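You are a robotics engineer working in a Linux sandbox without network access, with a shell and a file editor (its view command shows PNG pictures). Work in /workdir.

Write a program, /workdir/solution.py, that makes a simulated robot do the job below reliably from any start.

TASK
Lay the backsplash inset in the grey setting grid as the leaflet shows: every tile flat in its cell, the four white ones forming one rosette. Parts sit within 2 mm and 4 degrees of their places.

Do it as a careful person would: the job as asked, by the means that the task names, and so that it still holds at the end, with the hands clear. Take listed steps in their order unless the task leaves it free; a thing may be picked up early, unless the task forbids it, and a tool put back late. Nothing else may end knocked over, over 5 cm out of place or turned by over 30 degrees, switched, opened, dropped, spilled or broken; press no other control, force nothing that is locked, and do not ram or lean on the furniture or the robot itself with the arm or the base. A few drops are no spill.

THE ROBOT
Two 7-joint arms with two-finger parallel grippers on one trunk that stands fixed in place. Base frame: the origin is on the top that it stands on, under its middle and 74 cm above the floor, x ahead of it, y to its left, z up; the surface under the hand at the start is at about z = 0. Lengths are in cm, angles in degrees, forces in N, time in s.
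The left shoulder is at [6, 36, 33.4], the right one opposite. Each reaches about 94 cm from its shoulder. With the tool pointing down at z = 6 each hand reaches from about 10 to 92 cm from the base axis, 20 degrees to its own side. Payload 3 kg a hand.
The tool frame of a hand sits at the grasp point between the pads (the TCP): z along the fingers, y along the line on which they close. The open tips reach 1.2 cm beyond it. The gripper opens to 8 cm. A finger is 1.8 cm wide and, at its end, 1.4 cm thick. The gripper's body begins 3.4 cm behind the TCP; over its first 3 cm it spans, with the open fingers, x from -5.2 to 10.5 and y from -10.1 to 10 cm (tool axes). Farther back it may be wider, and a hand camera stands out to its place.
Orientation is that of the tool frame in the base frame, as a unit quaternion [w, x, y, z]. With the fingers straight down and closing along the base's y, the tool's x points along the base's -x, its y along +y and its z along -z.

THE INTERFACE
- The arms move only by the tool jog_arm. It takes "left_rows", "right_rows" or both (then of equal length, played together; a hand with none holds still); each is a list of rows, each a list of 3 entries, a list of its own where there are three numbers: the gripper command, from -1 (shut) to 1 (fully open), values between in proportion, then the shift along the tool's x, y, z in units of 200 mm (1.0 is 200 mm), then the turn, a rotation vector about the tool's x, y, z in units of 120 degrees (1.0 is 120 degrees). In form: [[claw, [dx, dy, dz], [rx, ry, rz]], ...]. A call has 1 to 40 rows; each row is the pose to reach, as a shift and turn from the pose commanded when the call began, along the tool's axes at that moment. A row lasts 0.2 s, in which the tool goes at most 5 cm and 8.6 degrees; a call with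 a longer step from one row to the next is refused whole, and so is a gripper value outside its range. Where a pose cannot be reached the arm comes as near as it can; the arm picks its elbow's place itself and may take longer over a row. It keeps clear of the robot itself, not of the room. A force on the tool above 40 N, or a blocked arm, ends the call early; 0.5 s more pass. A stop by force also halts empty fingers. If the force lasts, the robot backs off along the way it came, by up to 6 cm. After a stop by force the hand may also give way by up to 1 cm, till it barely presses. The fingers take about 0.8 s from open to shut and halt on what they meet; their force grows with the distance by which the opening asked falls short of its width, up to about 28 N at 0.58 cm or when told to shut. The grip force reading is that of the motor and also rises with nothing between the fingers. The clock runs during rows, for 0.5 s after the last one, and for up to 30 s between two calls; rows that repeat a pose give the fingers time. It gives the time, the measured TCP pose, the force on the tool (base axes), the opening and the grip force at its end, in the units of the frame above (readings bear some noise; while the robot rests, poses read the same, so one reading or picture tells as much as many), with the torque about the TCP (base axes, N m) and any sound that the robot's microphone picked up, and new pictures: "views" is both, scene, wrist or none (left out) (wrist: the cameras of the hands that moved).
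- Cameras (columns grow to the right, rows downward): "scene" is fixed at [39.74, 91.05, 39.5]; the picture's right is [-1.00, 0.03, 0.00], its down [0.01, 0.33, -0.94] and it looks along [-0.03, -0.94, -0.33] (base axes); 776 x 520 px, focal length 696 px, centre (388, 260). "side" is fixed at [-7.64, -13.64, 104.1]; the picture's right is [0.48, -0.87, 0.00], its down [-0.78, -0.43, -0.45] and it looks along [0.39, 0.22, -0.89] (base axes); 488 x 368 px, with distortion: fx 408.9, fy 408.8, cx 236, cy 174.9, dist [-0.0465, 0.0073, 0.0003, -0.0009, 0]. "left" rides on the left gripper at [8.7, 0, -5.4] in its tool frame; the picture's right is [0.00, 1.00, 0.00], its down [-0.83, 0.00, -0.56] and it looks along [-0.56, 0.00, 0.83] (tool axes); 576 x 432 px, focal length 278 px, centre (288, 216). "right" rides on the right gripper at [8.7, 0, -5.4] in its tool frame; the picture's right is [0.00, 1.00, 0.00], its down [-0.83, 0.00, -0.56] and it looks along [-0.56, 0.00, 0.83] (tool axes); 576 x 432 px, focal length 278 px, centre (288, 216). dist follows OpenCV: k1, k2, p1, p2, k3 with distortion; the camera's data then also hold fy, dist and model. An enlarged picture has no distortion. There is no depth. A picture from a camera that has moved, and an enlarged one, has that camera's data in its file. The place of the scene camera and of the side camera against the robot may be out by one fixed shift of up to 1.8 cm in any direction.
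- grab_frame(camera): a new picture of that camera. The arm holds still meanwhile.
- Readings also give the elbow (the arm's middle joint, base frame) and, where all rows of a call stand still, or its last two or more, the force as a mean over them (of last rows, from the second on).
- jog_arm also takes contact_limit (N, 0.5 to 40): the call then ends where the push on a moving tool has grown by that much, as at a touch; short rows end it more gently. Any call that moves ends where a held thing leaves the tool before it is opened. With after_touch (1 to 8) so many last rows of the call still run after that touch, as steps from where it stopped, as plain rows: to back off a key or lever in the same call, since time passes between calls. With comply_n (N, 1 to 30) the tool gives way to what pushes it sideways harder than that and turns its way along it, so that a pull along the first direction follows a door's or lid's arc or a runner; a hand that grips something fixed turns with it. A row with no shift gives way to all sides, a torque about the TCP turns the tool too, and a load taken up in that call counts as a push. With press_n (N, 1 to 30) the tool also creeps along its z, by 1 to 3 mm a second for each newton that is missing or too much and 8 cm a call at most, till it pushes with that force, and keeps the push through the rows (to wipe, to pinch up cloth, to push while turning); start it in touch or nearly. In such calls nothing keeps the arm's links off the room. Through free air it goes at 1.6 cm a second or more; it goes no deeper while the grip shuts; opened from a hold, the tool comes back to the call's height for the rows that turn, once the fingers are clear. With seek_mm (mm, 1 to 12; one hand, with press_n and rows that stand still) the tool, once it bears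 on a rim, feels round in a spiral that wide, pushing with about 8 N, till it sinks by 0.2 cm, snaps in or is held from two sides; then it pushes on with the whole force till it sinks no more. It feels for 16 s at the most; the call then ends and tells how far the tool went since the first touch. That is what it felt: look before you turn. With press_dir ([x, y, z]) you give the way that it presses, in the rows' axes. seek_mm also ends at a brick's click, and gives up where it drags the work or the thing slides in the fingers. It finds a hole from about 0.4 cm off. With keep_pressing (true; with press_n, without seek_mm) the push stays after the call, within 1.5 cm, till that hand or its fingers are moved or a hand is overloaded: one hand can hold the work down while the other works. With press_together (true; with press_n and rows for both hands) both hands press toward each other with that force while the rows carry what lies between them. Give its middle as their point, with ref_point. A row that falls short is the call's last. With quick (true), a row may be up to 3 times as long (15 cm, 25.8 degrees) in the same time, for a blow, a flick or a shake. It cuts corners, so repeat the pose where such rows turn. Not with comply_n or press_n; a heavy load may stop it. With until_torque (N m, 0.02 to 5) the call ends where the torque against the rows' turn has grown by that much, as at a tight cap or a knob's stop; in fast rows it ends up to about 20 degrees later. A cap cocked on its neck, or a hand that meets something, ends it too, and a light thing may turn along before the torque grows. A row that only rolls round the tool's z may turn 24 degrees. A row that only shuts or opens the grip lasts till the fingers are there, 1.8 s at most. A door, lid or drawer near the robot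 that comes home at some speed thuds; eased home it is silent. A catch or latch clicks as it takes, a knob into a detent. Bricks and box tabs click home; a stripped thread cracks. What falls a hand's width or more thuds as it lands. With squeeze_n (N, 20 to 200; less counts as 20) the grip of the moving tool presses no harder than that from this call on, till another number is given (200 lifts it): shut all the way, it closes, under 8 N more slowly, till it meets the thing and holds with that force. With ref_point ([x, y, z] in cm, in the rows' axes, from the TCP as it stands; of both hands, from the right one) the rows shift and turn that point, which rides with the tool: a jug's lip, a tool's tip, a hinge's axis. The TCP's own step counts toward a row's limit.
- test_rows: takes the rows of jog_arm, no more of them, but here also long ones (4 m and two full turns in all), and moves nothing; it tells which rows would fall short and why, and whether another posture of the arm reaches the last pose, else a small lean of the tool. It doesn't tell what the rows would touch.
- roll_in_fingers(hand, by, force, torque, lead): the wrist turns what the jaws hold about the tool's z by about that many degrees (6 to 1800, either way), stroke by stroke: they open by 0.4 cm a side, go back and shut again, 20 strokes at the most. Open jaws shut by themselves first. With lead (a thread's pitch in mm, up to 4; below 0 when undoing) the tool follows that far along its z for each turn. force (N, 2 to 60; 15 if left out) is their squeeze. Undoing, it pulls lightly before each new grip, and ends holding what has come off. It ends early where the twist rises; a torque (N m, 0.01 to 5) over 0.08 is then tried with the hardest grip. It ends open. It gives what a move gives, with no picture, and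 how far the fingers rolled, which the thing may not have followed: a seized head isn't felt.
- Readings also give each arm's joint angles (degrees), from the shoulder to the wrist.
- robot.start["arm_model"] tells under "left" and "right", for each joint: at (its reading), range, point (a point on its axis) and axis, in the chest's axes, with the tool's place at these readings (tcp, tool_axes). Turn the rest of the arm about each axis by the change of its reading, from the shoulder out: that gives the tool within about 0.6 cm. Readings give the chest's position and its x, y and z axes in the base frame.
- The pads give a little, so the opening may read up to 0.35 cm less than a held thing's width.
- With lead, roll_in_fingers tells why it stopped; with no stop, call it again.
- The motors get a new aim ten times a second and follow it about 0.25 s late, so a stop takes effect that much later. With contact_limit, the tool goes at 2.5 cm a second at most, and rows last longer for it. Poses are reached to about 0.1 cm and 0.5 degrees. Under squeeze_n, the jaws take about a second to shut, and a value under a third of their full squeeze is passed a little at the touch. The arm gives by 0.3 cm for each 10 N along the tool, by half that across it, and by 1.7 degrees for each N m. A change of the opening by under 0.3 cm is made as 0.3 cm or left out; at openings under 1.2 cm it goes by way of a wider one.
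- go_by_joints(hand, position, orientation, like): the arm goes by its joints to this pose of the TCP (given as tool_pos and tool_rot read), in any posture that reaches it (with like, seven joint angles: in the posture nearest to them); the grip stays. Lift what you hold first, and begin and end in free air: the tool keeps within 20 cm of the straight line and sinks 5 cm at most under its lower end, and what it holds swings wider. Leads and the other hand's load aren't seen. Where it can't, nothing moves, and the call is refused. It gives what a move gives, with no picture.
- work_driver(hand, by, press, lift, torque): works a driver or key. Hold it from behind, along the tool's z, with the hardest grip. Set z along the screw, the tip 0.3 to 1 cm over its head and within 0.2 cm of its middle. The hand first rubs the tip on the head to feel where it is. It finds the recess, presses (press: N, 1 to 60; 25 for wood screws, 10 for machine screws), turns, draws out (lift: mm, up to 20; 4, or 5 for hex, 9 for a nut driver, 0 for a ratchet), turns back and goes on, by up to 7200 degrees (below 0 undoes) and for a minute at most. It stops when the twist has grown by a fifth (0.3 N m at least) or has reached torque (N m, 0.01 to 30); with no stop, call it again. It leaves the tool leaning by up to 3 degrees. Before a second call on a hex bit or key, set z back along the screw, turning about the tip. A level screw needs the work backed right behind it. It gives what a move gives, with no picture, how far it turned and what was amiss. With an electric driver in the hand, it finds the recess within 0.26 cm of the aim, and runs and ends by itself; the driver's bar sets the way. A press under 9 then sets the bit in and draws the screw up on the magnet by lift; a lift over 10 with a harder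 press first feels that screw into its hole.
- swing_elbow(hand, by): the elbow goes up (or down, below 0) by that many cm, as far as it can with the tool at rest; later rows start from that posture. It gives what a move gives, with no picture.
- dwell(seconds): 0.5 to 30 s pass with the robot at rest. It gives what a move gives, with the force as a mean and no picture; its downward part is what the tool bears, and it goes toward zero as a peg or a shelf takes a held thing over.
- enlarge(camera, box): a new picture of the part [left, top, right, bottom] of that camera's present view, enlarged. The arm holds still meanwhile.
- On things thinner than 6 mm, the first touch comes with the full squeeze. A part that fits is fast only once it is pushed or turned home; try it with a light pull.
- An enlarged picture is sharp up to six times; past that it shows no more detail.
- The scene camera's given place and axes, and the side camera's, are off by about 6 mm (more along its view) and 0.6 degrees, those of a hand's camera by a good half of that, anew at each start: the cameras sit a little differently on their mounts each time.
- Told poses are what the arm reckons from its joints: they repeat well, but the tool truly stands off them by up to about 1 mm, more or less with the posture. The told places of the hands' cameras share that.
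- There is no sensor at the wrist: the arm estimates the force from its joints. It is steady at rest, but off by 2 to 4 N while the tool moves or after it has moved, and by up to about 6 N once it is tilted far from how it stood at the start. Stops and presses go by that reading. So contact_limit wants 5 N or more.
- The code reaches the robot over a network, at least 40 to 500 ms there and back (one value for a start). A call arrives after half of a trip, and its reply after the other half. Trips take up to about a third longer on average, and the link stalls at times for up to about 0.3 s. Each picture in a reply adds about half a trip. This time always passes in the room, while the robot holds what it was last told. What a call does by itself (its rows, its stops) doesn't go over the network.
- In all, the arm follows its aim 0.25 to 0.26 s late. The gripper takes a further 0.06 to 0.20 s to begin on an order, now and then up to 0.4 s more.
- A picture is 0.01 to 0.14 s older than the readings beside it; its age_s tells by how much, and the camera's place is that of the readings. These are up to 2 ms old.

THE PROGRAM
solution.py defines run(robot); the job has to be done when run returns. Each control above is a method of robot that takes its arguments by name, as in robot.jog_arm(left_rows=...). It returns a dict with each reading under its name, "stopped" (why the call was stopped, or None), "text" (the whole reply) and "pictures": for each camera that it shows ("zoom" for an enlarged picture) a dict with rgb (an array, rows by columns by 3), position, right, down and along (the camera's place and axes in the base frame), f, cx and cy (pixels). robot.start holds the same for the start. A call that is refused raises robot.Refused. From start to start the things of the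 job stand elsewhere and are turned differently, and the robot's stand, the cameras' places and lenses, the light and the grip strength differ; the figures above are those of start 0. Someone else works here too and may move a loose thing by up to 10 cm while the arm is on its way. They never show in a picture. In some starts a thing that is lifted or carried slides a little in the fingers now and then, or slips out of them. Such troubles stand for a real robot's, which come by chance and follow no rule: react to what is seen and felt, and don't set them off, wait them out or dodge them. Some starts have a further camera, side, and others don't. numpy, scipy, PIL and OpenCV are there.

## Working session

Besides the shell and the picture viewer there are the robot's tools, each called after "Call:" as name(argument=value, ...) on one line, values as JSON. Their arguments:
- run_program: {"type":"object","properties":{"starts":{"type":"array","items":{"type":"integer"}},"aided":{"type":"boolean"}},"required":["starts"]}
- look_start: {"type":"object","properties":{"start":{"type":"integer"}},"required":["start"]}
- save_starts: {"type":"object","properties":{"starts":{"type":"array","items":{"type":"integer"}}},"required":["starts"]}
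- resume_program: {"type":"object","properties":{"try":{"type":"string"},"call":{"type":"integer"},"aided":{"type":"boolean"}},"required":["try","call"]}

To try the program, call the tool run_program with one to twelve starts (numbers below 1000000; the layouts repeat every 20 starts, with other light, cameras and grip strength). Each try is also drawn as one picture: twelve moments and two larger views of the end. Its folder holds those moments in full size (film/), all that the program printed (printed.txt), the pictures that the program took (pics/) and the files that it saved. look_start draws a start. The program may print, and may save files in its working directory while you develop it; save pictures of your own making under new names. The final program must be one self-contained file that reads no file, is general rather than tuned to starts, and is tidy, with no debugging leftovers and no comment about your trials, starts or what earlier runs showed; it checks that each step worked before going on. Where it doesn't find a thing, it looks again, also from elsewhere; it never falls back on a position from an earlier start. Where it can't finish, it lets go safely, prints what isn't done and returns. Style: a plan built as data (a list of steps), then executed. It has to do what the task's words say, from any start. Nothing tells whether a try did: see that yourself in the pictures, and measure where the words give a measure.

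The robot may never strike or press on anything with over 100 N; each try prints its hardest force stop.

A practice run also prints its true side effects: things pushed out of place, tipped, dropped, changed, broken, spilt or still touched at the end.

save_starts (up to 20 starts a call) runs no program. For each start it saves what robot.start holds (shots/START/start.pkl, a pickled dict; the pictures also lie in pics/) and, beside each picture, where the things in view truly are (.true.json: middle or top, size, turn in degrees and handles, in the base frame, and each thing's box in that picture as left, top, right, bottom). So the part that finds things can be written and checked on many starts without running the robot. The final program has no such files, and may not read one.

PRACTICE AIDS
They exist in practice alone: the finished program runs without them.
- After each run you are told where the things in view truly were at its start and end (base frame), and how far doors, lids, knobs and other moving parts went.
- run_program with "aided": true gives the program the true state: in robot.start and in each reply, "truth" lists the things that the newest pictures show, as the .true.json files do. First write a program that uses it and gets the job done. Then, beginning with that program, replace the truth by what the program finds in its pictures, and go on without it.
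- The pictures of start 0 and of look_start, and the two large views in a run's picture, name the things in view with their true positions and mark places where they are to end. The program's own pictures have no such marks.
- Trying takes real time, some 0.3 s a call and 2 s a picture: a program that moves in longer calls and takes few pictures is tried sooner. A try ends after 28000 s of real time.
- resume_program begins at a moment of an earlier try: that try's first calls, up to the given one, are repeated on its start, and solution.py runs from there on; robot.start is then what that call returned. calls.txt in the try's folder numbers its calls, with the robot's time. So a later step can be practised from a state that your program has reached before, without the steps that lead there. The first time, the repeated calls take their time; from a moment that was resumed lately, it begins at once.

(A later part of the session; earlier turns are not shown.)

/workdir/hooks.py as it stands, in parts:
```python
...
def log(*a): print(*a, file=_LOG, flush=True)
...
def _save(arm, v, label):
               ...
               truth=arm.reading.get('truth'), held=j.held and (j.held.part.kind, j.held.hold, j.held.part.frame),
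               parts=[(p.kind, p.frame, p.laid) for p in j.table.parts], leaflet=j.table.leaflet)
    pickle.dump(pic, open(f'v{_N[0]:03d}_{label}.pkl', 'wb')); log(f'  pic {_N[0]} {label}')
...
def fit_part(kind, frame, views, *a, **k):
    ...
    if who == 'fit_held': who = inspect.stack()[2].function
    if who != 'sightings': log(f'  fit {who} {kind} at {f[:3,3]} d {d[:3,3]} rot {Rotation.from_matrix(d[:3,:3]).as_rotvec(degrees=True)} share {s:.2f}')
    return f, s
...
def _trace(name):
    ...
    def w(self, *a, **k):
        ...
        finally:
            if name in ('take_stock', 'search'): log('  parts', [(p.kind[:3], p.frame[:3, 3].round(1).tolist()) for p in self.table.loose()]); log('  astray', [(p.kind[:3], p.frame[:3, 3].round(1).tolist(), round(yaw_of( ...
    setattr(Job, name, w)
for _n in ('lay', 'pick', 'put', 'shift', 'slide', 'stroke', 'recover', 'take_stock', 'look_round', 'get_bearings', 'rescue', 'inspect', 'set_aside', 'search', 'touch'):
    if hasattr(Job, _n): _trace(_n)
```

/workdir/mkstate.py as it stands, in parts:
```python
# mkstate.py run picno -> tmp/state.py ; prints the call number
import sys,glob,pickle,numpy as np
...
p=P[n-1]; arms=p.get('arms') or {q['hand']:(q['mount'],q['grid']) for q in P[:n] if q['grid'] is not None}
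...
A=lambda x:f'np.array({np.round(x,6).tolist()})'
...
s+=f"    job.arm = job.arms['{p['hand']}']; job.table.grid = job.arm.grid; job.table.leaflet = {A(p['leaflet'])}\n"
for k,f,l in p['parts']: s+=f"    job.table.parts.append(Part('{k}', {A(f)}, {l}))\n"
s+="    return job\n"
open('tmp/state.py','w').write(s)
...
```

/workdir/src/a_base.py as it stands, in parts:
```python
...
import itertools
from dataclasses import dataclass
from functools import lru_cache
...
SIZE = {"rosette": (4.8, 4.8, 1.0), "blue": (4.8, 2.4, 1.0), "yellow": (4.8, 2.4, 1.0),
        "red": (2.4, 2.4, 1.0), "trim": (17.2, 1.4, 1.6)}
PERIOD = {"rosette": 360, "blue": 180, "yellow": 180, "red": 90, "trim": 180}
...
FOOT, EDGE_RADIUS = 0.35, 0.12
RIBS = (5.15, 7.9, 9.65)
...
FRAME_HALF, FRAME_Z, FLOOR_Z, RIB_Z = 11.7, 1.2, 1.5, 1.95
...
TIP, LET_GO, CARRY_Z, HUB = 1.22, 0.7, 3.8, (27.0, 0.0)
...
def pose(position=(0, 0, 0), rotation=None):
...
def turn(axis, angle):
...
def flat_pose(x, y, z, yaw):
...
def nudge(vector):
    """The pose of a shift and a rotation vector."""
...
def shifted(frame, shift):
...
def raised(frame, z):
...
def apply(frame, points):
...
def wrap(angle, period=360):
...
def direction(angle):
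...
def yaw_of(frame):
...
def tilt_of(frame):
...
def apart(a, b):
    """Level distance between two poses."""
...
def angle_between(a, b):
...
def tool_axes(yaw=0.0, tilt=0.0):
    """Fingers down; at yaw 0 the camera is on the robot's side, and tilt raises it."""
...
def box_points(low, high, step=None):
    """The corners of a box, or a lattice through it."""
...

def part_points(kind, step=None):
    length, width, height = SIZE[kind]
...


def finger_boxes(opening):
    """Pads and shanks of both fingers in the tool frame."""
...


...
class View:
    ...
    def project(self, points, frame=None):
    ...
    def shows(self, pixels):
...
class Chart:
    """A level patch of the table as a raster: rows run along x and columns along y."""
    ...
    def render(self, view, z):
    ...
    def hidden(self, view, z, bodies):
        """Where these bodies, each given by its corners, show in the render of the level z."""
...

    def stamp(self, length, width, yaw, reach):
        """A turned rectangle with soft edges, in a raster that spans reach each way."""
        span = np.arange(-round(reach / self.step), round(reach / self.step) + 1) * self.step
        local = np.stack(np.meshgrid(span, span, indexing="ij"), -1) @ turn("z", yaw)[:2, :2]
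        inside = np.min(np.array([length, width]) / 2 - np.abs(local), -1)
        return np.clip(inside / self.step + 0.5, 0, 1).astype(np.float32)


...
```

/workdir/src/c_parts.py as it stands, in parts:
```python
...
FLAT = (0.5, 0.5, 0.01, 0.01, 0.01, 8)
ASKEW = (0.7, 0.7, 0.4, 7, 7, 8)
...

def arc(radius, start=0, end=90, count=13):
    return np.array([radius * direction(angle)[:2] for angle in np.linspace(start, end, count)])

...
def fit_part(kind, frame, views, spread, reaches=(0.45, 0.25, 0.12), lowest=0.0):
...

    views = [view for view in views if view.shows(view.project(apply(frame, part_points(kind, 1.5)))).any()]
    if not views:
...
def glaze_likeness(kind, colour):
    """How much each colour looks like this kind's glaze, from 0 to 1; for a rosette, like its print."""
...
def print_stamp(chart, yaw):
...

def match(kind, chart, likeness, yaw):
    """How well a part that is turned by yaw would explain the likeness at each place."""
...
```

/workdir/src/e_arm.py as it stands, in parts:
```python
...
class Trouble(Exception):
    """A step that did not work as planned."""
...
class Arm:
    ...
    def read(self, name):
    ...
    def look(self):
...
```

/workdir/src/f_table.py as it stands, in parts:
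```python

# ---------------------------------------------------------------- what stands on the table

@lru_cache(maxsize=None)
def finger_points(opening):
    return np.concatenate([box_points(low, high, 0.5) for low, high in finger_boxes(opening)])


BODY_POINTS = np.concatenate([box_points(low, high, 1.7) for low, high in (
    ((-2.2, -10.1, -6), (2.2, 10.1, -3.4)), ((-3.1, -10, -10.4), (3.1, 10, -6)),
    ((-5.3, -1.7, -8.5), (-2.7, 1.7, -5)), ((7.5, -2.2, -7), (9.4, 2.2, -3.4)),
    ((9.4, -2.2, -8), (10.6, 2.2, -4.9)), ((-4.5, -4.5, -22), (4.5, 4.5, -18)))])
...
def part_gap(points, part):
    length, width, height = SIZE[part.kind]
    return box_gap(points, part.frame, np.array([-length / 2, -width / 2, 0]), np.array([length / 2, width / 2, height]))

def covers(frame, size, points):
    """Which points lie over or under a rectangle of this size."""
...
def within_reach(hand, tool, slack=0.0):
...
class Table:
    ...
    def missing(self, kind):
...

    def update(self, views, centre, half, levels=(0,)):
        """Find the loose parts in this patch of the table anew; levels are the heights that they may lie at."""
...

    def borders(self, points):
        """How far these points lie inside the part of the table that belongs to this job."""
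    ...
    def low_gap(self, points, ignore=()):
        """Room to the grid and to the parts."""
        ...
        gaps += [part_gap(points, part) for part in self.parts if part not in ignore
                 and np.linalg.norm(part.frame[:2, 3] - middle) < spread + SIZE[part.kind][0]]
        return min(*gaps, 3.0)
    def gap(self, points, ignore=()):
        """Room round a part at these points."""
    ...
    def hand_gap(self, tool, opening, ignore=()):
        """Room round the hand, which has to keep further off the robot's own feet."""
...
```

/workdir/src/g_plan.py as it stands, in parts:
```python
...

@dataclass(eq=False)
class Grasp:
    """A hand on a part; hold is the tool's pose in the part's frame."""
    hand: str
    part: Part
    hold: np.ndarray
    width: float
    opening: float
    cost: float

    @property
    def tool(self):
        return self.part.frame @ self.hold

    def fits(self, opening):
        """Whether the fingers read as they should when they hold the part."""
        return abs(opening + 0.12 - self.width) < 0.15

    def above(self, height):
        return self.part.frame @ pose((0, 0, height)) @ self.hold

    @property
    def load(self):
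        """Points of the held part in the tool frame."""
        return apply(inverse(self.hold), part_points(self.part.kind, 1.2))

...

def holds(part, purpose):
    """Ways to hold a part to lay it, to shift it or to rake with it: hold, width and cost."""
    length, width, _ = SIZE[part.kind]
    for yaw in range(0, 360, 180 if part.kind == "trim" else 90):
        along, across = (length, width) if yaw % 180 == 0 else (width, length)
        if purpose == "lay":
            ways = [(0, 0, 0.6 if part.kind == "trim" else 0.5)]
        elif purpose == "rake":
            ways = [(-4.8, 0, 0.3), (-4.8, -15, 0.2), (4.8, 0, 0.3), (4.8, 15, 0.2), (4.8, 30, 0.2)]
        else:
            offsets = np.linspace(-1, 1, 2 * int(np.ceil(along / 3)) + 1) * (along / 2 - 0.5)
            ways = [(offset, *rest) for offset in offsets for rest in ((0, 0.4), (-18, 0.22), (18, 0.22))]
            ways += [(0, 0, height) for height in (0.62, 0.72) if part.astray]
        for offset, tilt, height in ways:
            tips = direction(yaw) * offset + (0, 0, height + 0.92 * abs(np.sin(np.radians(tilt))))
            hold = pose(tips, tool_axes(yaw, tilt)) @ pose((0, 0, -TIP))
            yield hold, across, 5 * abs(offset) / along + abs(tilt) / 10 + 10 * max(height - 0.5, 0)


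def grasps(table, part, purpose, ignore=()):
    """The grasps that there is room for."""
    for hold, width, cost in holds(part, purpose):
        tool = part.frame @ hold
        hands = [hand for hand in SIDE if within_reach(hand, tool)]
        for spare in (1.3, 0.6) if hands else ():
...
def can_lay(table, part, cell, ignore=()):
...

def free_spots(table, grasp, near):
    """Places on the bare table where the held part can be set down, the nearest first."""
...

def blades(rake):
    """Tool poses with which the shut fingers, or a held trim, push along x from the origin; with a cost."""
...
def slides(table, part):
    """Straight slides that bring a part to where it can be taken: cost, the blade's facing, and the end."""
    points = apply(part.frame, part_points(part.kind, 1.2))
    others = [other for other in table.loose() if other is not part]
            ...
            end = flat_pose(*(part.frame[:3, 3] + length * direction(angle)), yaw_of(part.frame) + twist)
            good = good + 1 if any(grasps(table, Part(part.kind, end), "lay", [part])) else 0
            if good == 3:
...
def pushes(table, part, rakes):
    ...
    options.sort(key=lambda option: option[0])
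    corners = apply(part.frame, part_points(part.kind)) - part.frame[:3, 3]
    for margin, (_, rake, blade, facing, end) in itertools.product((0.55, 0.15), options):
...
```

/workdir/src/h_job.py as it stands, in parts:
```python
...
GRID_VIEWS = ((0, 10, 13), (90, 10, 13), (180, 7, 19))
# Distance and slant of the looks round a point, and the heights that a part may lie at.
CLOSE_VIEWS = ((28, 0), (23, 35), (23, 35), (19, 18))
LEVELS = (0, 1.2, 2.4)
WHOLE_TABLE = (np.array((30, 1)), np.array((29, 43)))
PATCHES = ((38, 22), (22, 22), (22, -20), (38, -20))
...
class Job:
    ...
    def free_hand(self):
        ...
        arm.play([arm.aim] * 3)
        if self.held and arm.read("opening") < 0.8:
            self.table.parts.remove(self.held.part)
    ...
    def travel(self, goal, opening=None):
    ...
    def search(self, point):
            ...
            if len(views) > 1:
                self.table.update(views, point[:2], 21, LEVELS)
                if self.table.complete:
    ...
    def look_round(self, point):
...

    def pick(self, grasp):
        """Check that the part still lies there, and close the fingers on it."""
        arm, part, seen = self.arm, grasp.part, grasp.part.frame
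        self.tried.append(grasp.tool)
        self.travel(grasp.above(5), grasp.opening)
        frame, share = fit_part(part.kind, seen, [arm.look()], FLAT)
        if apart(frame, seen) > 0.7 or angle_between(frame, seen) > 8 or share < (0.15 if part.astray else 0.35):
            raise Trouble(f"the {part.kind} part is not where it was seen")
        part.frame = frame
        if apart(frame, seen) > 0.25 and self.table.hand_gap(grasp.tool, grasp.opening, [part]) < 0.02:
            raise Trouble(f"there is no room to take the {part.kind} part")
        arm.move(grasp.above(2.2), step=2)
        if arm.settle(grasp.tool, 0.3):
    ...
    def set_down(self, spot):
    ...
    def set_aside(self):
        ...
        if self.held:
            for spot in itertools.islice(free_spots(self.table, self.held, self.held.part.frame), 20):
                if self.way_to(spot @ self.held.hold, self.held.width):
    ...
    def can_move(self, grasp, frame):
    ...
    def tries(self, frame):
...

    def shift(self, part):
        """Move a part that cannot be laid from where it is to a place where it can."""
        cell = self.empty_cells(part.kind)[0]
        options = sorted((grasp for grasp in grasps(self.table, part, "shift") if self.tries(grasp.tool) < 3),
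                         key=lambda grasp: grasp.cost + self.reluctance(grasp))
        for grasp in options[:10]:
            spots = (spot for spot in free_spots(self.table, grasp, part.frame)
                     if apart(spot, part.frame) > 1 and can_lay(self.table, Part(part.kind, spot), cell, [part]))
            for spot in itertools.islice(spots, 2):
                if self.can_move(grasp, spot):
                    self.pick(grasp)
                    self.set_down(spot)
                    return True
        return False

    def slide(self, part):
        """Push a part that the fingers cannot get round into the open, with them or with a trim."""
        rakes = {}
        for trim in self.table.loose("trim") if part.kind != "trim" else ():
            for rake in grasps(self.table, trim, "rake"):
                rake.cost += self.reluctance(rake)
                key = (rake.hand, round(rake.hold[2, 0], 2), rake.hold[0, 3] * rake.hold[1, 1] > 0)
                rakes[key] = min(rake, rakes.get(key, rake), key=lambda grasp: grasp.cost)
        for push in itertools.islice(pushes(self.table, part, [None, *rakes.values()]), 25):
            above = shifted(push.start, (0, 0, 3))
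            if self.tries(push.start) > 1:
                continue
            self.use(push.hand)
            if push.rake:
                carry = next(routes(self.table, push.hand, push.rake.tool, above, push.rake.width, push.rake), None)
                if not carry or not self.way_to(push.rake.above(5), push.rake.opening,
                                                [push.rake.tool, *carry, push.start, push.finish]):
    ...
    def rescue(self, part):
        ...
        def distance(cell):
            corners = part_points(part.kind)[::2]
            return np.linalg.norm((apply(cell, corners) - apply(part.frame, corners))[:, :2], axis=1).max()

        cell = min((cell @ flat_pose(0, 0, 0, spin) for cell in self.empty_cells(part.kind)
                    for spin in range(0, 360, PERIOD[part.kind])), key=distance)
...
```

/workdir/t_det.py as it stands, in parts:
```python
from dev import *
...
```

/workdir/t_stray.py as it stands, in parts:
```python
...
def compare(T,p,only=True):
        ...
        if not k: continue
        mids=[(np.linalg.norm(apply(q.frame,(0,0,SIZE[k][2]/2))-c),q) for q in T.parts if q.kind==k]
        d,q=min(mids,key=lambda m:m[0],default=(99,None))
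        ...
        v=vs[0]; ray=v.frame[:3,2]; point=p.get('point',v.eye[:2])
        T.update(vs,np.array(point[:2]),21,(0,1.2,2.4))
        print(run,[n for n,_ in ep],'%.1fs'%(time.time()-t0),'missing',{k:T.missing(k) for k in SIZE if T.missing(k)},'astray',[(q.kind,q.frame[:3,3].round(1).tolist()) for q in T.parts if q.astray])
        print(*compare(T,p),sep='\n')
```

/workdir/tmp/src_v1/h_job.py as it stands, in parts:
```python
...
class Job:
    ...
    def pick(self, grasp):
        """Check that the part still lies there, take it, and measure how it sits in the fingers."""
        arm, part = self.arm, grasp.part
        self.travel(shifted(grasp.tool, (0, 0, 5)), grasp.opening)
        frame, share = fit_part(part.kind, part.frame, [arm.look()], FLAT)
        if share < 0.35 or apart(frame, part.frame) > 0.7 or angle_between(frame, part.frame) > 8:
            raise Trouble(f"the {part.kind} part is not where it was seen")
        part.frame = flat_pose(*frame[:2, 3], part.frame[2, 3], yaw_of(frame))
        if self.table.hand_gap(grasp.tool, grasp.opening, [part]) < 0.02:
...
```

```bash
cd /workdir && python3 - <<'E'
def sub(f,a,b,n=1):
    s=open(f).read(); assert a in s,(f,a); open(f,'w').write(s.replace(a,b,n))
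sub('src/a_base.py','from dataclasses import dataclass','from dataclasses import dataclass, replace')
s=open('src/a_base.py').read()
a,b=s.index('def part_points'),s.index('def finger_boxes')
s=s[:a]+'''def block_points(size, step=None):
    """Points of a block that stands on the origin."""
    length, width, height = size
    return box_points((-length / 2, -width / 2, 0), (length / 2, width / 2, height), step)


'''+s[b:]
s=s.replace('''    def stamp(self, length, width, yaw, reach):
        """A turned rectangle with soft edges, in a raster that spans reach each way."""''','''    def stamp(self, length, width, yaw, reach, aside=0.0):
        """A turned rectangle with soft edges, in a raster that spans reach each way."""''')
s=s.replace("inside = np.min(np.array([length, width]) / 2 - np.abs(local), -1)","inside = np.min(np.array([length, width]) / 2 - np.abs(local - (0, aside)), -1)")
open('src/a_base.py','w').write(s)

s=open('src/c_parts.py').read()
a,b=s.index('@dataclass(eq=False)\nclass Part'),s.index('def arc(')
s=s[:a]+'''@dataclass(eq=False)
class Part:
    """A part that has toppled is rolled by 90 (its glaze faces the frame's y) or 180; its frame stays upright."""
    kind: str
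    frame: np.ndarray
    laid: bool = False
    rolled: int = 0

    @property
    def size(self):
        length, width, height = SIZE[self.kind]
        return (length, height, width) if self.rolled == 90 else (length, width, height)

    @property
    def astray(self):
        """Whether a loose part lies in any other way than face up on the bare table."""
        return not self.laid and (self.frame[2, 3] > 0.3 or self.rolled > 0)

    def points(self, step=None):
        return apply(self.frame, block_points(self.size, step))


'''+s[b:]
s=s.replace("part_points(kind, 1.5)","block_points(SIZE[kind], 1.5)")
s=s[:s.index('def match(')]+'''def match(part, chart, likeness, paleness):
    """How well a part that lies and is turned like this one would explain the colours at each place."""
    def total(image, kernel):
        return cv2.filter2D(image, -1, kernel, borderType=cv2.BORDER_REPLICATE)

    def patch(more_length, breadth, aside=0.0):
        return chart.stamp(length + more_length, breadth, yaw, np.hypot(length, width) / 2 + 0.9, aside)

    def contrast(image, face, whole, share=1.0):
        return total(image, face / face.sum() - share * (whole - face) / (whole - face).sum())

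    (length, width, _), yaw = part.size, yaw_of(part.frame)
    if part.rolled == 180:
        return np.minimum(contrast(paleness, patch(0, width), patch(1.2, width + 1.2)), 0.9)
    if part.rolled == 90:
        glaze = contrast(likeness, patch(0, width - FOOT, FOOT / 2), patch(1.2, width + 0.9), 0.6)
        return glaze + 0.3 * np.minimum(contrast(paleness, patch(0, FOOT, (FOOT - width) / 2), patch(0.6, 1.6)), 0.6)
    if part.kind == "rosette":
        face, ink = chart.stamp(4.5, 4.5, yaw, 3.2), print_stamp(chart, yaw)
        pattern = ink - face * ink.sum() / face.sum()
        spread = total(likeness ** 2, face) - total(likeness, face) ** 2 / face.sum()
        return total(likeness, pattern) / np.sqrt(np.maximum(spread, 0.005 * face.sum()) * (pattern ** 2).sum())
    return contrast(likeness, patch(0, width), patch(1.2, width + 1.2), 0.5)


def spot_parts(model, views, centre, half, known):
    """Parts that lie as the model does and at its height, apart from the known ones; each with a score."""
    chart = Chart(centre, half, 0.18)
    z, (length, width, height) = model.frame[2, 3], model.size
    top = z + (1.1 if model.kind == "trim" else height)
    likeness, paleness, count = 0, 0, 0
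    for view in views:
        colour, shown = chart.render(view, top)
        new = 1 - 0.7 * chart.hidden(view, top, [part.points() for part in known])
        pale = np.log(colour.min(2) + 8)
        likeness += glaze_likeness(model.kind, colour) * shown * new
        paleness += (pale - ndimage.median_filter(pale[::4, ::4], 15).repeat(4, 0).repeat(4, 1)[:len(pale), :pale.shape[1]]) * shown * new
        count += shown
    likeness, paleness = ((image / np.maximum(count, 1)).astype(np.float32) for image in (likeness, paleness))
    period = {0: PERIOD[model.kind], 90: 360, 180: 180}[model.rolled]
    turned = [replace(model, frame=flat_pose(0, 0, z, yaw))
              for yaw in np.arange(0, period, 2.5 if model.kind == "trim" else 7.5)]
    scores = np.stack([match(part, chart, likeness, paleness) for part in turned])
    best, found = scores.max(0), []
    while best.max() > (0.45 if model.kind == "rosette" else 0.3) and len(found) < 8:
        at = np.unravel_index(best.argmax(), best.shape)
        frame = shifted(turned[scores[:, at[0], at[1]].argmax()].frame, (*chart.xy[at], 0))
        found.append((best[at], replace(model, frame=frame)))
        local = np.abs((chart.xy - chart.xy[at]) @ frame[:2, :2])
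        best[np.all(local < (0.8 * length, 0.75 * width), -1)] = 0
    return found
'''
open('src/c_parts.py','w').write(s)

s=open('src/f_table.py').read()
a,b=s.index('    def update('),s.index('    def borders(')
s=s[:a]+'''    def update(self, views, centre, half, strays=False):
        """Find the loose parts in this patch of the table anew, and if asked also those that have gone astray."""
        def in_sight(points):
            return np.all(np.abs(points[:, :2] - centre) < half) and np.any(
                [view.shows(view.project(points)) for view in views], 0).all()

        def accept(least):
            for merit, part in sorted(sightings, key=lambda sighting: -sighting[0]):
                if merit > least and self.missing(part.kind) and self.has_room(part):
                    self.parts.append(part)

        self.parts = [part for part in self.parts if part.laid or not in_sight(part.points(1.5))]
        sightings = [sighting for kind in SIZE if self.missing(kind)
                     for sighting in self.face_up(kind, views, centre, half, LEVELS if strays else LEVELS[:1])]
        if strays:
            accept(1.4)
            sightings += [sighting for kind in SIZE if self.missing(kind) and kind != "trim"
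                          for sighting in self.toppled(kind, views, centre, half)]
        accept(1.0 if strays else 0.7)

    def face_up(self, kind, views, centre, half, levels):
        """What the pictures show that may be a part of this kind lying face up: merit and part."""
        known, sure = [part for part in self.parts if part.kind == kind], []
        for level in levels:
            for score, rough in spot_parts(Part(kind, pose((0, 0, level))), views, centre, half, known):
                if any(apart(rough.frame, frame) < 1.2 for frame in sure):
                    continue
                if level == 0:
                    frame, share = fit_part(kind, rough.frame, views, FLAT)
                    if share > 0.3:
                        yield score + share + 0.15, Part(kind, frame)
                    if share > 0.8:
                        sure.append(frame)
                        continue
                for guess in (rough.frame, self.resting(rough)) if len(levels) > 1 and score > 0.53 else ():
                    frame, share = fit_part(kind, guess, views, ASKEW, (0.8, 0.5, 0.25, 0.12))
                    if share > 0.45 and Part(kind, frame).astray:
                        yield score + share, Part(kind, frame)

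    def toppled(self, kind, views, centre, half):
        """What the pictures show that may be a tile of this kind on its edge or face down: merit and part."""
        for rolled, level in itertools.product((90, 180), (0, FLOOR_Z, RIB_Z)):
            for score, part in spot_parts(Part(kind, pose((0, 0, level)), rolled=rolled), views, centre, half, self.parts):
                if (level > 0) == (self.heights(part.frame[None, :3, 3])[0] > 0):
                    yield 2 * score, part

    def has_room(self, new):
        """Whether a part can really be where it seems to be."""
        length, width, height = new.size
        core = apply(new.frame, block_points((length - 0.6, width - 0.6, 0), 0.5) + (0, 0, 0.7 * height))
        twins = [part for part in self.parts if part.kind == new.kind
                 and covers(part.frame, np.add(part.size[:2], 0.6), core).mean() > 0.85
                 and abs(wrap(yaw_of(part.frame) - yaw_of(new.frame), PERIOD[new.kind])) < 12]
        return not twins and self.gap(core) > 0 and self.borders(core) > -4

    def heights(self, points):
        """How high the things under these points reach."""
        tops = [FRAME_Z * covers(self.grid, 2 * FRAME_HALF, points), RIB_Z * covers(self.grid, 2 * RIBS[2], points)]
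        tops += [(part.frame[2, 3] + part.size[2]) * covers(part.frame, part.size[:2], points) for part in self.parts]
        return np.max(tops, 0)

    def resting(self, part):
        """The pose in which a part would come to rest if it were let down where it is."""
        foot = block_points((*part.size[:2], 0), 0.4)
        ground = self.heights(apply(part.frame, foot))
        along, across, z = linprog((0, 0, 1), -(foot + (0, 0, 1)), -ground, bounds=[(-0.5, 0.5)] * 2 + [(0, None)]).x
        return raised(part.frame, z) @ nudge((0, 0, 0, *np.degrees(np.arctan([across, -along])), 0))

'''+s[b:]
s=s.replace("    length, width, height = SIZE[part.kind]\n    return box_gap","    length, width, height = part.size\n    return box_gap").replace("spread + SIZE[part.kind][0]","spread + part.size[0]")
s=s.replace("# ---------------------------------------------------------------- what stands on the table\n","# ---------------------------------------------------------------- what stands on the table\n\n# Heights near which a part may come to lie: on the table, on its way up the frame, on laid tiles.\nLEVELS = (0, 1.2, 2.4)\n\n")
open('src/f_table.py','w').write(s)

g='src/g_plan.py'
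sub(g,"part_points(self.part.kind, 1.2)","block_points(self.part.size, 1.2)")
s=open(g).read()
a,b=s.index('def holds('),s.index('def grasps(')
s=s[:a]+'''def holds(part, purpose):
    """Ways to hold a part to lay it, to rake with it, to turn it over or to shift it: hold, width and cost."""
    length, width, top = part.size
    for yaw in {"trim": (0, 180)}.get(part.kind, (90, 270) if purpose == "turn" else (0, 90, 180, 270)):
        along, across = (length, width) if yaw % 180 == 0 else (width, length)
        if purpose == "lay":
            ways = [(0, 0, 0.6 if part.kind == "trim" else 0.5)]
        elif purpose == "rake":
            ways = [(-4.8, 0, 0.3), (-4.8, -15, 0.2), (4.8, 0, 0.3), (4.8, 15, 0.2), (4.8, 30, 0.2)]
        elif purpose == "turn" and part.rolled == 180:
            ways = [(-0.3, 48, 0.18)]
        elif purpose == "turn":
            ways = [(0, tilt, top - depth) for tilt in (0, -12) for depth in (1.6, 1.1)]
        else:
            offsets = np.linspace(-1, 1, 2 * int(np.ceil(along / 3)) + 1) * (along / 2 - 0.5)
            ways = [(offset, *rest) for offset in offsets for rest in ((0, 0.4), (-18, 0.22), (18, 0.22))]
            ways += [(0, 0, height) for height in {0.62, 0.72, max(top - 0.9, 0.62)} if part.astray]
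        for offset, tilt, height in ways:
            tips = direction(yaw) * offset + (0, 0, height + 0.92 * abs(np.sin(np.radians(tilt))))
            hold = pose(tips, tool_axes(yaw, tilt)) @ pose((0, 0, -TIP))
            yield hold, across, 5 * abs(offset) / along + abs(tilt) / 10 + 10 * max(height / top - 0.5, 0)


'''+s[b:]
a,b=s.index('def free_spots('),s.index('def blades(')
s=s[:a]+'''def turnovers(table, part, ignore=()):
    """Ways to give a toppled tile a quarter turn: a grasp, and how the tile leans on the table when it is let go."""
    most = 84 if part.kind == "rosette" else 78
    for grasp in grasps(table, part, "turn", ignore):
        for roll in (48,) if part.rolled == 90 else (most, -most):
            lean = pose(rotation=turn("x", roll))
            corners = apply(lean, block_points(part.size))
            lean = shifted(lean, (0, -corners[:, 1].mean(), -corners[:, 2].min()))
            if apply(lean @ grasp.hold, BODY_POINTS)[:, 2].min() > 0.2:
                yield grasp, lean


def free_spots(table, grasp, lean=np.eye(4)):
    """Poses on the bare table in which the held part can be set down, the nearest to where it lay first."""
    part, near = grasp.part, grasp.part.frame
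    spots = [flat_pose(x, y, 0, yaw) for x in range(15, 47, 2) for y in range(-30, 35, 3) for yaw in range(0, 360, 45)]
    spots.sort(key=lambda spot: apart(spot, near) + 0.03 * abs(wrap(yaw_of(spot) - yaw_of(near))))
    for spot in [flat_pose(*near[:2, 3], 0, yaw_of(near))] + spots:
        points, tool = apply(spot @ lean, block_points(part.size, 1.2)), spot @ lean @ grasp.hold
        if within_reach(grasp.hand, tool) and table.borders(points) > 0.5 and table.gap(points, [part]) > 1.2 \\
                and table.hand_gap(tool, grasp.width + LET_GO, [part]) > 0.3:
            yield spot @ lean


'''+s[b:]
s=s.replace("apply(part.frame, part_points(part.kind, 1.2))","part.points(1.2)").replace("apply(part.frame, part_points(part.kind))","part.points()").replace("part_points(part.kind)","block_points(part.size)").replace("Part(part.kind, end)","replace(part, frame=end)")
open(g,'w').write(s)

h='src/h_job.py'
sub(h,'''# Distance and slant of the looks round a point, and the heights that a part may lie at.''','''# Distance and slant of the looks round a point.''')
sub(h,"LEVELS = (0, 1.2, 2.4)\n","")
sub(h,"point[:2], 21, LEVELS)","point[:2], 21, strays=True)")
sub(h,'arm.read("opening") < 0.8','arm.read("opening") < 0.5')
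sub(h,'''        arm, part, seen = self.arm, grasp.part, grasp.part.frame
        self.tried.append(grasp.tool)
        self.travel(grasp.above(5), grasp.opening)
        frame, share = fit_part(part.kind, seen, [arm.look()], FLAT)
        if apart(frame, seen) > 0.7 or angle_between(frame, seen) > 8 or share < (0.15 if part.astray else 0.35):
            raise Trouble(f"the {part.kind} part is not where it was seen")
        part.frame = frame
        if apart(frame, seen) > 0.25 and self.table.hand_gap(grasp.tool, grasp.opening, [part]) < 0.02:
            raise Trouble(f"there is no room to take the {part.kind} part")
        arm.move''','''        arm, part = self.arm, grasp.part
        self.tried.append(grasp.tool)
        self.travel(grasp.above(5), grasp.opening)
        if not part.rolled:
            self.aim_at(grasp)
        arm.move''')
sub(h,'''    def pick(self, grasp):
        """Check that the part still lies there, and close the fingers on it."""''','''    def aim_at(self, grasp):
        """Check from just above that the part still lies there, and get its pose exactly."""
        part, seen = grasp.part, grasp.part.frame
        frame, share = fit_part(part.kind, seen, [self.arm.look()], FLAT)
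        if apart(frame, seen) > 0.7 or angle_between(frame, seen) > 8 or share < (0.15 if part.astray else 0.35):
            raise Trouble(f"the {part.kind} part is not where it was seen")
        part.frame = frame
        if apart(frame, seen) > 0.25 and self.table.hand_gap(grasp.tool, grasp.opening, [part]) < 0.02:
            raise Trouble(f"there is no room to take the {part.kind} part")

    def pick(self, grasp):
        """Go to the part and close the fingers on it."""''')
sub(h,"free_spots(self.table, self.held, self.held.part.frame)","free_spots(self.table, self.held)")
s=open(h).read()
a,b=s.index('    def shift('),s.index('    def slide(')
s=s[:a]+'''    def shift(self, part):
        """Move a part to a place from which it can be laid, or turned over if it has toppled."""
        def handy(moved):
            if part.rolled:
                return any(turnovers(self.table, moved, [part]))
            return can_lay(self.table, moved, self.empty_cells(part.kind)[0], [part])

        options = sorted((grasp for grasp in grasps(self.table, part, "shift") if self.tries(grasp.tool) < 3),
                         key=lambda grasp: grasp.cost + self.reluctance(grasp))
        return any(self.move_part(grasp, (spot for spot in free_spots(self.table, grasp) if apart(spot, part.frame) > 1
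                                          and handy(replace(part, frame=spot)))) for grasp in options[:10])

    def turn_over(self, part):
        """Give a toppled tile a quarter turn on its way to lying face up, and see how it came to lie."""
        options = sorted(turnovers(self.table, part), key=lambda option: option[0].cost + self.reluctance(option[0]))
        if not any(self.move_part(grasp, free_spots(self.table, grasp, lean))
                   for grasp, lean in options if self.tries(grasp.tool) < 2):
            return False
        self.look_round(part.frame[:3, 3])
        return True

    def move_part(self, grasp, spots):
        """Take a part to the first of these places that the arm can bring it to.  Returns whether there was one."""
        for spot in itertools.islice(spots, 3):
            if self.can_move(grasp, spot):
                self.pick(grasp)
                self.set_down(spot)
                return True
        return False

'''+s[b:]
s=s.replace("corners = part_points(part.kind)[::2]","corners = block_points(part.size)[::2]")
s=s.replace('''        cell = min((cell @ flat_pose''','''        if part.rolled:
            return self.turn_over(part) or self.shift(part)
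        cell = min((cell @ flat_pose''')
open(h,'w').write(s)
sub('hooks.py',"parts=[(p.kind, p.frame, p.laid)","parts=[(p.kind, p.frame, p.laid, p.rolled)")
sub('hooks.py',"round(tilt_of(p.frame))) for","round(tilt_of(p.frame)), p.rolled) for")
sub('hooks.py',"who != 'sightings'","who != 'face_up'")
sub('hooks.py',"'search', 'touch')","'search', 'touch', 'turn_over', 'roll')")
sub('mkstate.py',"for k,f,l in p['parts']: s+=f\"    job.table.parts.append(Part('{k}', {A(f)}, {l}))\\n\"","for k,f,l,*r in p['parts']: s+=f\"    job.table.parts.append(Part('{k}', {A(f)}, {l}, {(r+[0])[0]}))\\n\"")
sub('t_stray.py',"21,(0,1.2,2.4))","21,True)")
sub('t_stray.py',"q.frame[:3,3].round(1).tolist())","q.frame[:3,3].round(1).tolist(),round(yaw_of(q.frame)),q.rolled)")
sub('t_stray.py',"apply(q.frame,(0,0,SIZE[k][2]/2))","apply(q.frame,(0,0,q.size[2]/2))",9)
E
grep -n part_points src/*.py; ./build.sh; python3 t_stray.py 020_start0:55:78:82:85:88:91:94:99 020_start2:88:91:94:106:113:116:128 | grep -v '^$' | cut -c1-150
```

```text
1600 solution.py
020_start0 [55, 56] 2.8s missing {} astray [('blue', [37.9, -4.9, 1.9], 66, 0), ('red', [36.3, 18.3, 1.0], 5, 0)]
   true blue [37.9 -4.9  2.5] yaw 67.0 tilt 0 -> d [-0.012 -0.046 -0.115] yaw -1 tilt 1 laid False
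020_start0 [78, 79, 80] 4.3s missing {} astray [('blue', [34.8, -11.0, 0.0], -128, 90)]
   true blue [ 34.8 -11.    1.2] yaw 51.0 tilt 90 -> d [-0.01 -0.01  0.  ] yaw 2 tilt 0 laid False
020_start0 [82, 83] 4.2s missing {} astray [('blue', [19.0, -7.2, 0.0], 112, 180)]
   true blue [ 34.8 -11.    1.2] yaw 51.0 tilt 90 -> NOT FOUND
020_start0 [85, 86] 4.0s missing {} astray [('blue', [34.8, -10.8, 0.0], -128, 90)]
   true blue [ 34.8 -11.    1.2] yaw 51.0 tilt 90 -> d [0.02 0.16 0.  ] yaw 2 tilt 0 laid False
020_start0 [88, 89] 4.1s missing {} astray [('blue', [34.9, -11.0, 0.0], -128, 90)]
   true blue [ 34.8 -11.    1.2] yaw 51.0 tilt 90 -> d [0.06 0.04 0.  ] yaw 2 tilt 0 laid False
020_start0 [91, 92] 6.9s missing {} astray [('blue', [34.9, -10.9, 0.0], -128, 90)]
   true blue [ 34.8 -11.    1.2] yaw 51.0 tilt 90 -> d [0.09 0.11 0.  ] yaw 2 tilt 0 laid False
020_start0 [94, 95, 96, 97] 5.4s missing {} astray [('blue', [34.9, -10.8, 0.0], -128, 90)]
   true blue [ 34.8 -11.    1.2] yaw 51.0 tilt 90 -> d [0.07 0.17 0.  ] yaw 2 tilt 0 laid False
020_start0 [99, 100] 4.1s missing {} astray [('blue', [17.8, 19.6, 0.0], 60, 180)]
   true blue [ 34.8 -11.    1.2] yaw 51.0 tilt 90 -> NOT FOUND
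020_start2 [88, 89] 3.7s missing {} astray [('blue', [25.1, -10.0, 0.0], 172, 90)]
   true blue [25.1 -9.9  1.2] yaw -5.0 tilt 90 -> d [ 0.02 -0.06 -0.  ] yaw -2 tilt 0 laid False
020_start2 [91, 92] 3.3s missing {} astray [('blue', [25.3, -9.9, 0.0], 172, 90)]
   true blue [25.1 -9.9  1.2] yaw -5.0 tilt 90 -> d [ 0.21  0.   -0.  ] yaw -2 tilt 0 laid False
020_start2 [94, 95, 96, 97] 4.6s missing {} astray [('blue', [25.2, -10.0, 0.0], 172, 90)]
   true blue [25.1 -9.9  1.2] yaw -5.0 tilt 90 -> d [ 0.07 -0.06 -0.  ] yaw -2 tilt 0 laid False
020_start2 [106, 107, 108, 109, 110, 111] 7.2s missing {} astray [('blue', [25.2, -10.0, 0.0], 172, 90)]
   true blue [25.1 -9.9  1.2] yaw -5.0 tilt 90 -> d [ 0.134 -0.133 -0.   ] yaw -2 tilt 0 laid False
020_start2 [113, 114] 3.9s missing {} astray [('blue', [25.1, -9.9, 0.0], 172, 90)]
   true blue [25.1 -9.9  1.2] yaw -5.0 tilt 90 -> d [-0.01 -0.03 -0.  ] yaw -2 tilt 0 laid False
020_start2 [116, 117, 118, 119] 3.4s missing {} astray [('blue', [25.2, -9.9, 0.0], 172, 90)]
   true blue [25.1 -9.9  1.2] yaw -5.0 tilt 90 -> d [ 0.06  0.01 -0.  ] yaw -2 tilt 0 laid False
020_start2 [128, 129] 3.9s missing {} astray [('blue', [25.1, -9.9, 0.0], 172, 90)]
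   true blue [25.1 -9.9  1.2] yaw -5.0 tilt 90 -> d [-0.046  0.047 -0.   ] yaw -2 tilt 0 laid False
```

```bash
cd /workdir && python3 - <<'E'
def sub(f,a,b,n=1):
    s=open(f).read(); assert a in s,(f,a); open(f,'w').write(s.replace(a,b,n))
s=open('src/c_parts.py').read()
s=s[:s.index('def match(')]+'''def match(part, chart, likeness, paleness):
    """How well a part that lies and is turned like this one would explain the colours at each place."""
    def total(image, kernel):
        return cv2.filter2D(image, -1, kernel, borderType=cv2.BORDER_REPLICATE)

    def patch(along, across, middle=(0, 0)):
        return chart.stamp(along, across, yaw, np.hypot(length, width) / 2 + 0.9, middle)

    def contrast(image, face, rim, share=1.0):
        return total(image, face / face.sum() - share * rim / rim.sum())

    (length, width, _), yaw = part.size, yaw_of(part.frame)
    face = patch(length, width)
    if part.rolled == 180:
        sides = [patch(length + 0.6, width, (way, 0)) - face for way in (0.3, -0.3)]
        sides += [patch(length, width + 0.6, (0, way)) - face for way in (0.3, -0.3)]
        steps = [contrast(paleness, face, side) for side in sides]
        return np.minimum(np.mean(steps, 0) + np.min(steps, 0), 0.7 + 0.2 * np.mean(steps, 0))
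    if part.rolled == 90:
        glaze, foot = patch(length, width - FOOT, (0, FOOT / 2)), patch(length, FOOT, (0, (FOOT - width) / 2))
        rim = patch(length + 1.2, width + 0.9)
        return contrast(likeness, glaze, rim - glaze, 0.6) + 0.3 * np.minimum(contrast(paleness, foot, rim - foot), 0.6)
    if part.kind == "rosette":
        face, ink = chart.stamp(4.5, 4.5, yaw, 3.2), print_stamp(chart, yaw)
        pattern = ink - face * ink.sum() / face.sum()
        spread = total(likeness ** 2, face) - total(likeness, face) ** 2 / face.sum()
        return total(likeness, pattern) / np.sqrt(np.maximum(spread, 0.005 * face.sum()) * (pattern ** 2).sum())
    return contrast(likeness, face, patch(length + 1.2, width + 1.2) - face, 0.5)


def spot_parts(model, views, centre, half, known):
    """Parts that lie as the model does and at its height, apart from the known ones; each with a score."""
    chart = Chart(centre, half, 0.18)
    z, (length, width, height) = model.frame[2, 3], model.size
    top = z + (1.1 if model.kind == "trim" else height)
    likeness, paleness, count = 0, 0, 0
    for view in views:
        colour, shown = chart.render(view, top)
        weight = shown * (1 - 0.7 * chart.hidden(view, top, [part.points() for part in known]))
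        pale = np.clip(colour.min(2), 0, 255).astype(np.uint8)
        likeness += weight * glaze_likeness(model.kind, colour)
        paleness += weight * np.log((pale + 8.0) / (cv2.medianBlur(pale, 61) + 8.0))
        count += shown
    likeness, paleness = ((image / np.maximum(count, 1)).astype(np.float32) for image in (likeness, paleness))
    period = {0: PERIOD[model.kind], 90: 360, 180: 180}[model.rolled]
    turned = [replace(model, frame=flat_pose(0, 0, z, yaw))
              for yaw in np.arange(0, period, 2.5 if model.kind == "trim" else 7.5)]
    scores = np.stack([match(part, chart, likeness, paleness) for part in turned])
    best, found = scores.max(0), []
    if model.astray:
        best[ndimage.minimum_filter(count, 9) < 2] = 0
    while best.max() > (0.45 if model.kind == "rosette" else 0.3) and len(found) < 8:
        at = np.unravel_index(best.argmax(), best.shape)
        frame = shifted(turned[scores[:, at[0], at[1]].argmax()].frame, (*chart.xy[at], 0))
        found.append((best[at], replace(model, frame=frame)))
        local = np.abs((chart.xy - chart.xy[at]) @ frame[:2, :2])
        best[np.all(local < (0.8 * length, 0.75 * width), -1)] = 0
    return found
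'''
open('src/c_parts.py','w').write(s)
sub('src/a_base.py',"reach, aside=0.0)","reach, middle=(0, 0))")
sub('src/a_base.py',"local - (0, aside)","local - middle")
sub('src/f_table.py','''        def accept(least):''','''        def still_there(part):
            frame, share = fit_part(part.kind, part.frame, views, FLAT)
            if share > 0.5 and apart(frame, part.frame) < 0.4:
                part.frame = frame
                return True
            return False

        def accept(least):''')
sub('src/f_table.py','''if part.laid or not in_sight(part.points(1.5))]''','''if part.laid or not in_sight(part.points(1.5))
                      or not part.astray and still_there(part)]''')
sub('src/f_table.py','''                    if share > 0.45 and Part(kind, frame).astray:
                        yield score + share, Part(kind, frame)''','''                    part = Part(kind, frame)
                    if share > 0.45 and part.astray:
                        afloat = self.low_gap(part.points(0.5)) > 0.5
                        yield score + share - 0.4 * afloat, part''')
E
./build.sh; python3 t_stray.py 020_start0:19:38:55:78:82:99 020_start2:19:56:61:79:88:106:113 | grep -v '^$' | cut -c1-150; python3 t_det.py 0 3 7 10 15
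```

```text
1617 solution.py
020_start0 [19, 20] 2.9s missing {} astray [('rosette', [34.0, 13.1, 2.0], 30, 0)]
   true rosette [33.9 13.2  2.5] yaw 120.0 tilt 0 -> d [ 0.063 -0.108 -0.021] yaw -0 tilt 0 laid False
020_start0 [38, 39] 4.2s missing {} astray [('rosette', [31.6, 2.2, 2.3], 175, 0)]
   true rosette [31.6  2.2  2.7] yaw -97.0 tilt 14 -> d [ 0.024 -0.066  0.068] yaw 2 tilt 14 laid False
020_start0 [55, 56] 1.4s missing {} astray [('blue', [37.9, -4.9, 1.9], 66, 0)]
   true blue [37.9 -4.9  2.5] yaw 67.0 tilt 0 -> d [-0.012 -0.046 -0.115] yaw -1 tilt 1 laid False
020_start0 [78, 79, 80] 4.6s missing {} astray [('blue', [34.8, -11.0, 0.0], -128, 90)]
   true blue [ 34.8 -11.    1.2] yaw 51.0 tilt 90 -> d [-0.01 -0.01  0.  ] yaw 2 tilt 0 laid False
020_start0 [82, 83] 4.2s missing {} astray [('blue', [34.8, -10.8, 0.0], -128, 90)]
   true blue [ 34.8 -11.    1.2] yaw 51.0 tilt 90 -> d [0.03 0.16 0.  ] yaw 2 tilt 0 laid False
020_start0 [99, 100] 4.1s missing {} astray [('blue', [34.9, -10.8, 0.0], -128, 90)]
   true blue [ 34.8 -11.    1.2] yaw 51.0 tilt 90 -> d [0.09 0.17 0.  ] yaw 2 tilt 0 laid False
020_start2 [19, 20] 3.3s missing {} astray [('rosette', [33.4, 17.9, 0.7], 53, 0)]
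   true rosette [33.5 18.1  1.2] yaw 144.0 tilt 12 -> d [-0.054 -0.054 -0.025] yaw -1 tilt 12 laid False
020_start2 [56, 57, 58, 59] 1.1s missing {} astray [('blue', [37.4, -9.5, 0.9], 56, 0)]
   true blue [37.3 -9.5  1.3] yaw 56.0 tilt 17 -> d [ 0.004 -0.082  0.072] yaw 0 tilt 14 laid False
020_start2 [61, 62] 0.8s missing {} astray [('blue', [38.0, -8.9, 1.2], 58, 0)]
   true blue [37.9 -8.9  1.4] yaw 58.0 tilt 21 -> d [ 0.024 -0.084  0.239] yaw 0 tilt 18 laid False
020_start2 [79, 80] 0.9s missing {} astray [('blue', [26.2, 4.8, 1.7], 103, 0)]
   true blue [26.2  4.9  2.5] yaw -77.0 tilt 17 -> d [-0.04  -0.064 -0.276] yaw -0 tilt 7 laid False
020_start2 [88, 89] 4.4s missing {} astray [('blue', [25.1, -10.0, 0.0], 172, 90)]
   true blue [25.1 -9.9  1.2] yaw -5.0 tilt 90 -> d [ 0.02 -0.06 -0.  ] yaw -2 tilt 0 laid False
020_start2 [106, 107, 108, 109, 110, 111] 4.3s missing {} astray [('blue', [25.2, -10.0, 0.0], 172, 90)]
   true blue [25.1 -9.9  1.2] yaw -5.0 tilt 90 -> d [ 0.134 -0.133 -0.   ] yaw -2 tilt 0 laid False
020_start2 [113, 114] 3.8s missing {} astray [('blue', [25.1, -9.9, 0.0], 172, 90)]
   true blue [25.1 -9.9  1.2] yaw -5.0 tilt 90 -> d [-0.01 -0.03 -0.  ] yaw -2 tilt 0 laid False
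0 20 0.00 6s | 3 20 0.01 5s | 7 20 0.06 5s | 10 20 0.12 5s | 15 20 0.16 5s | 
```

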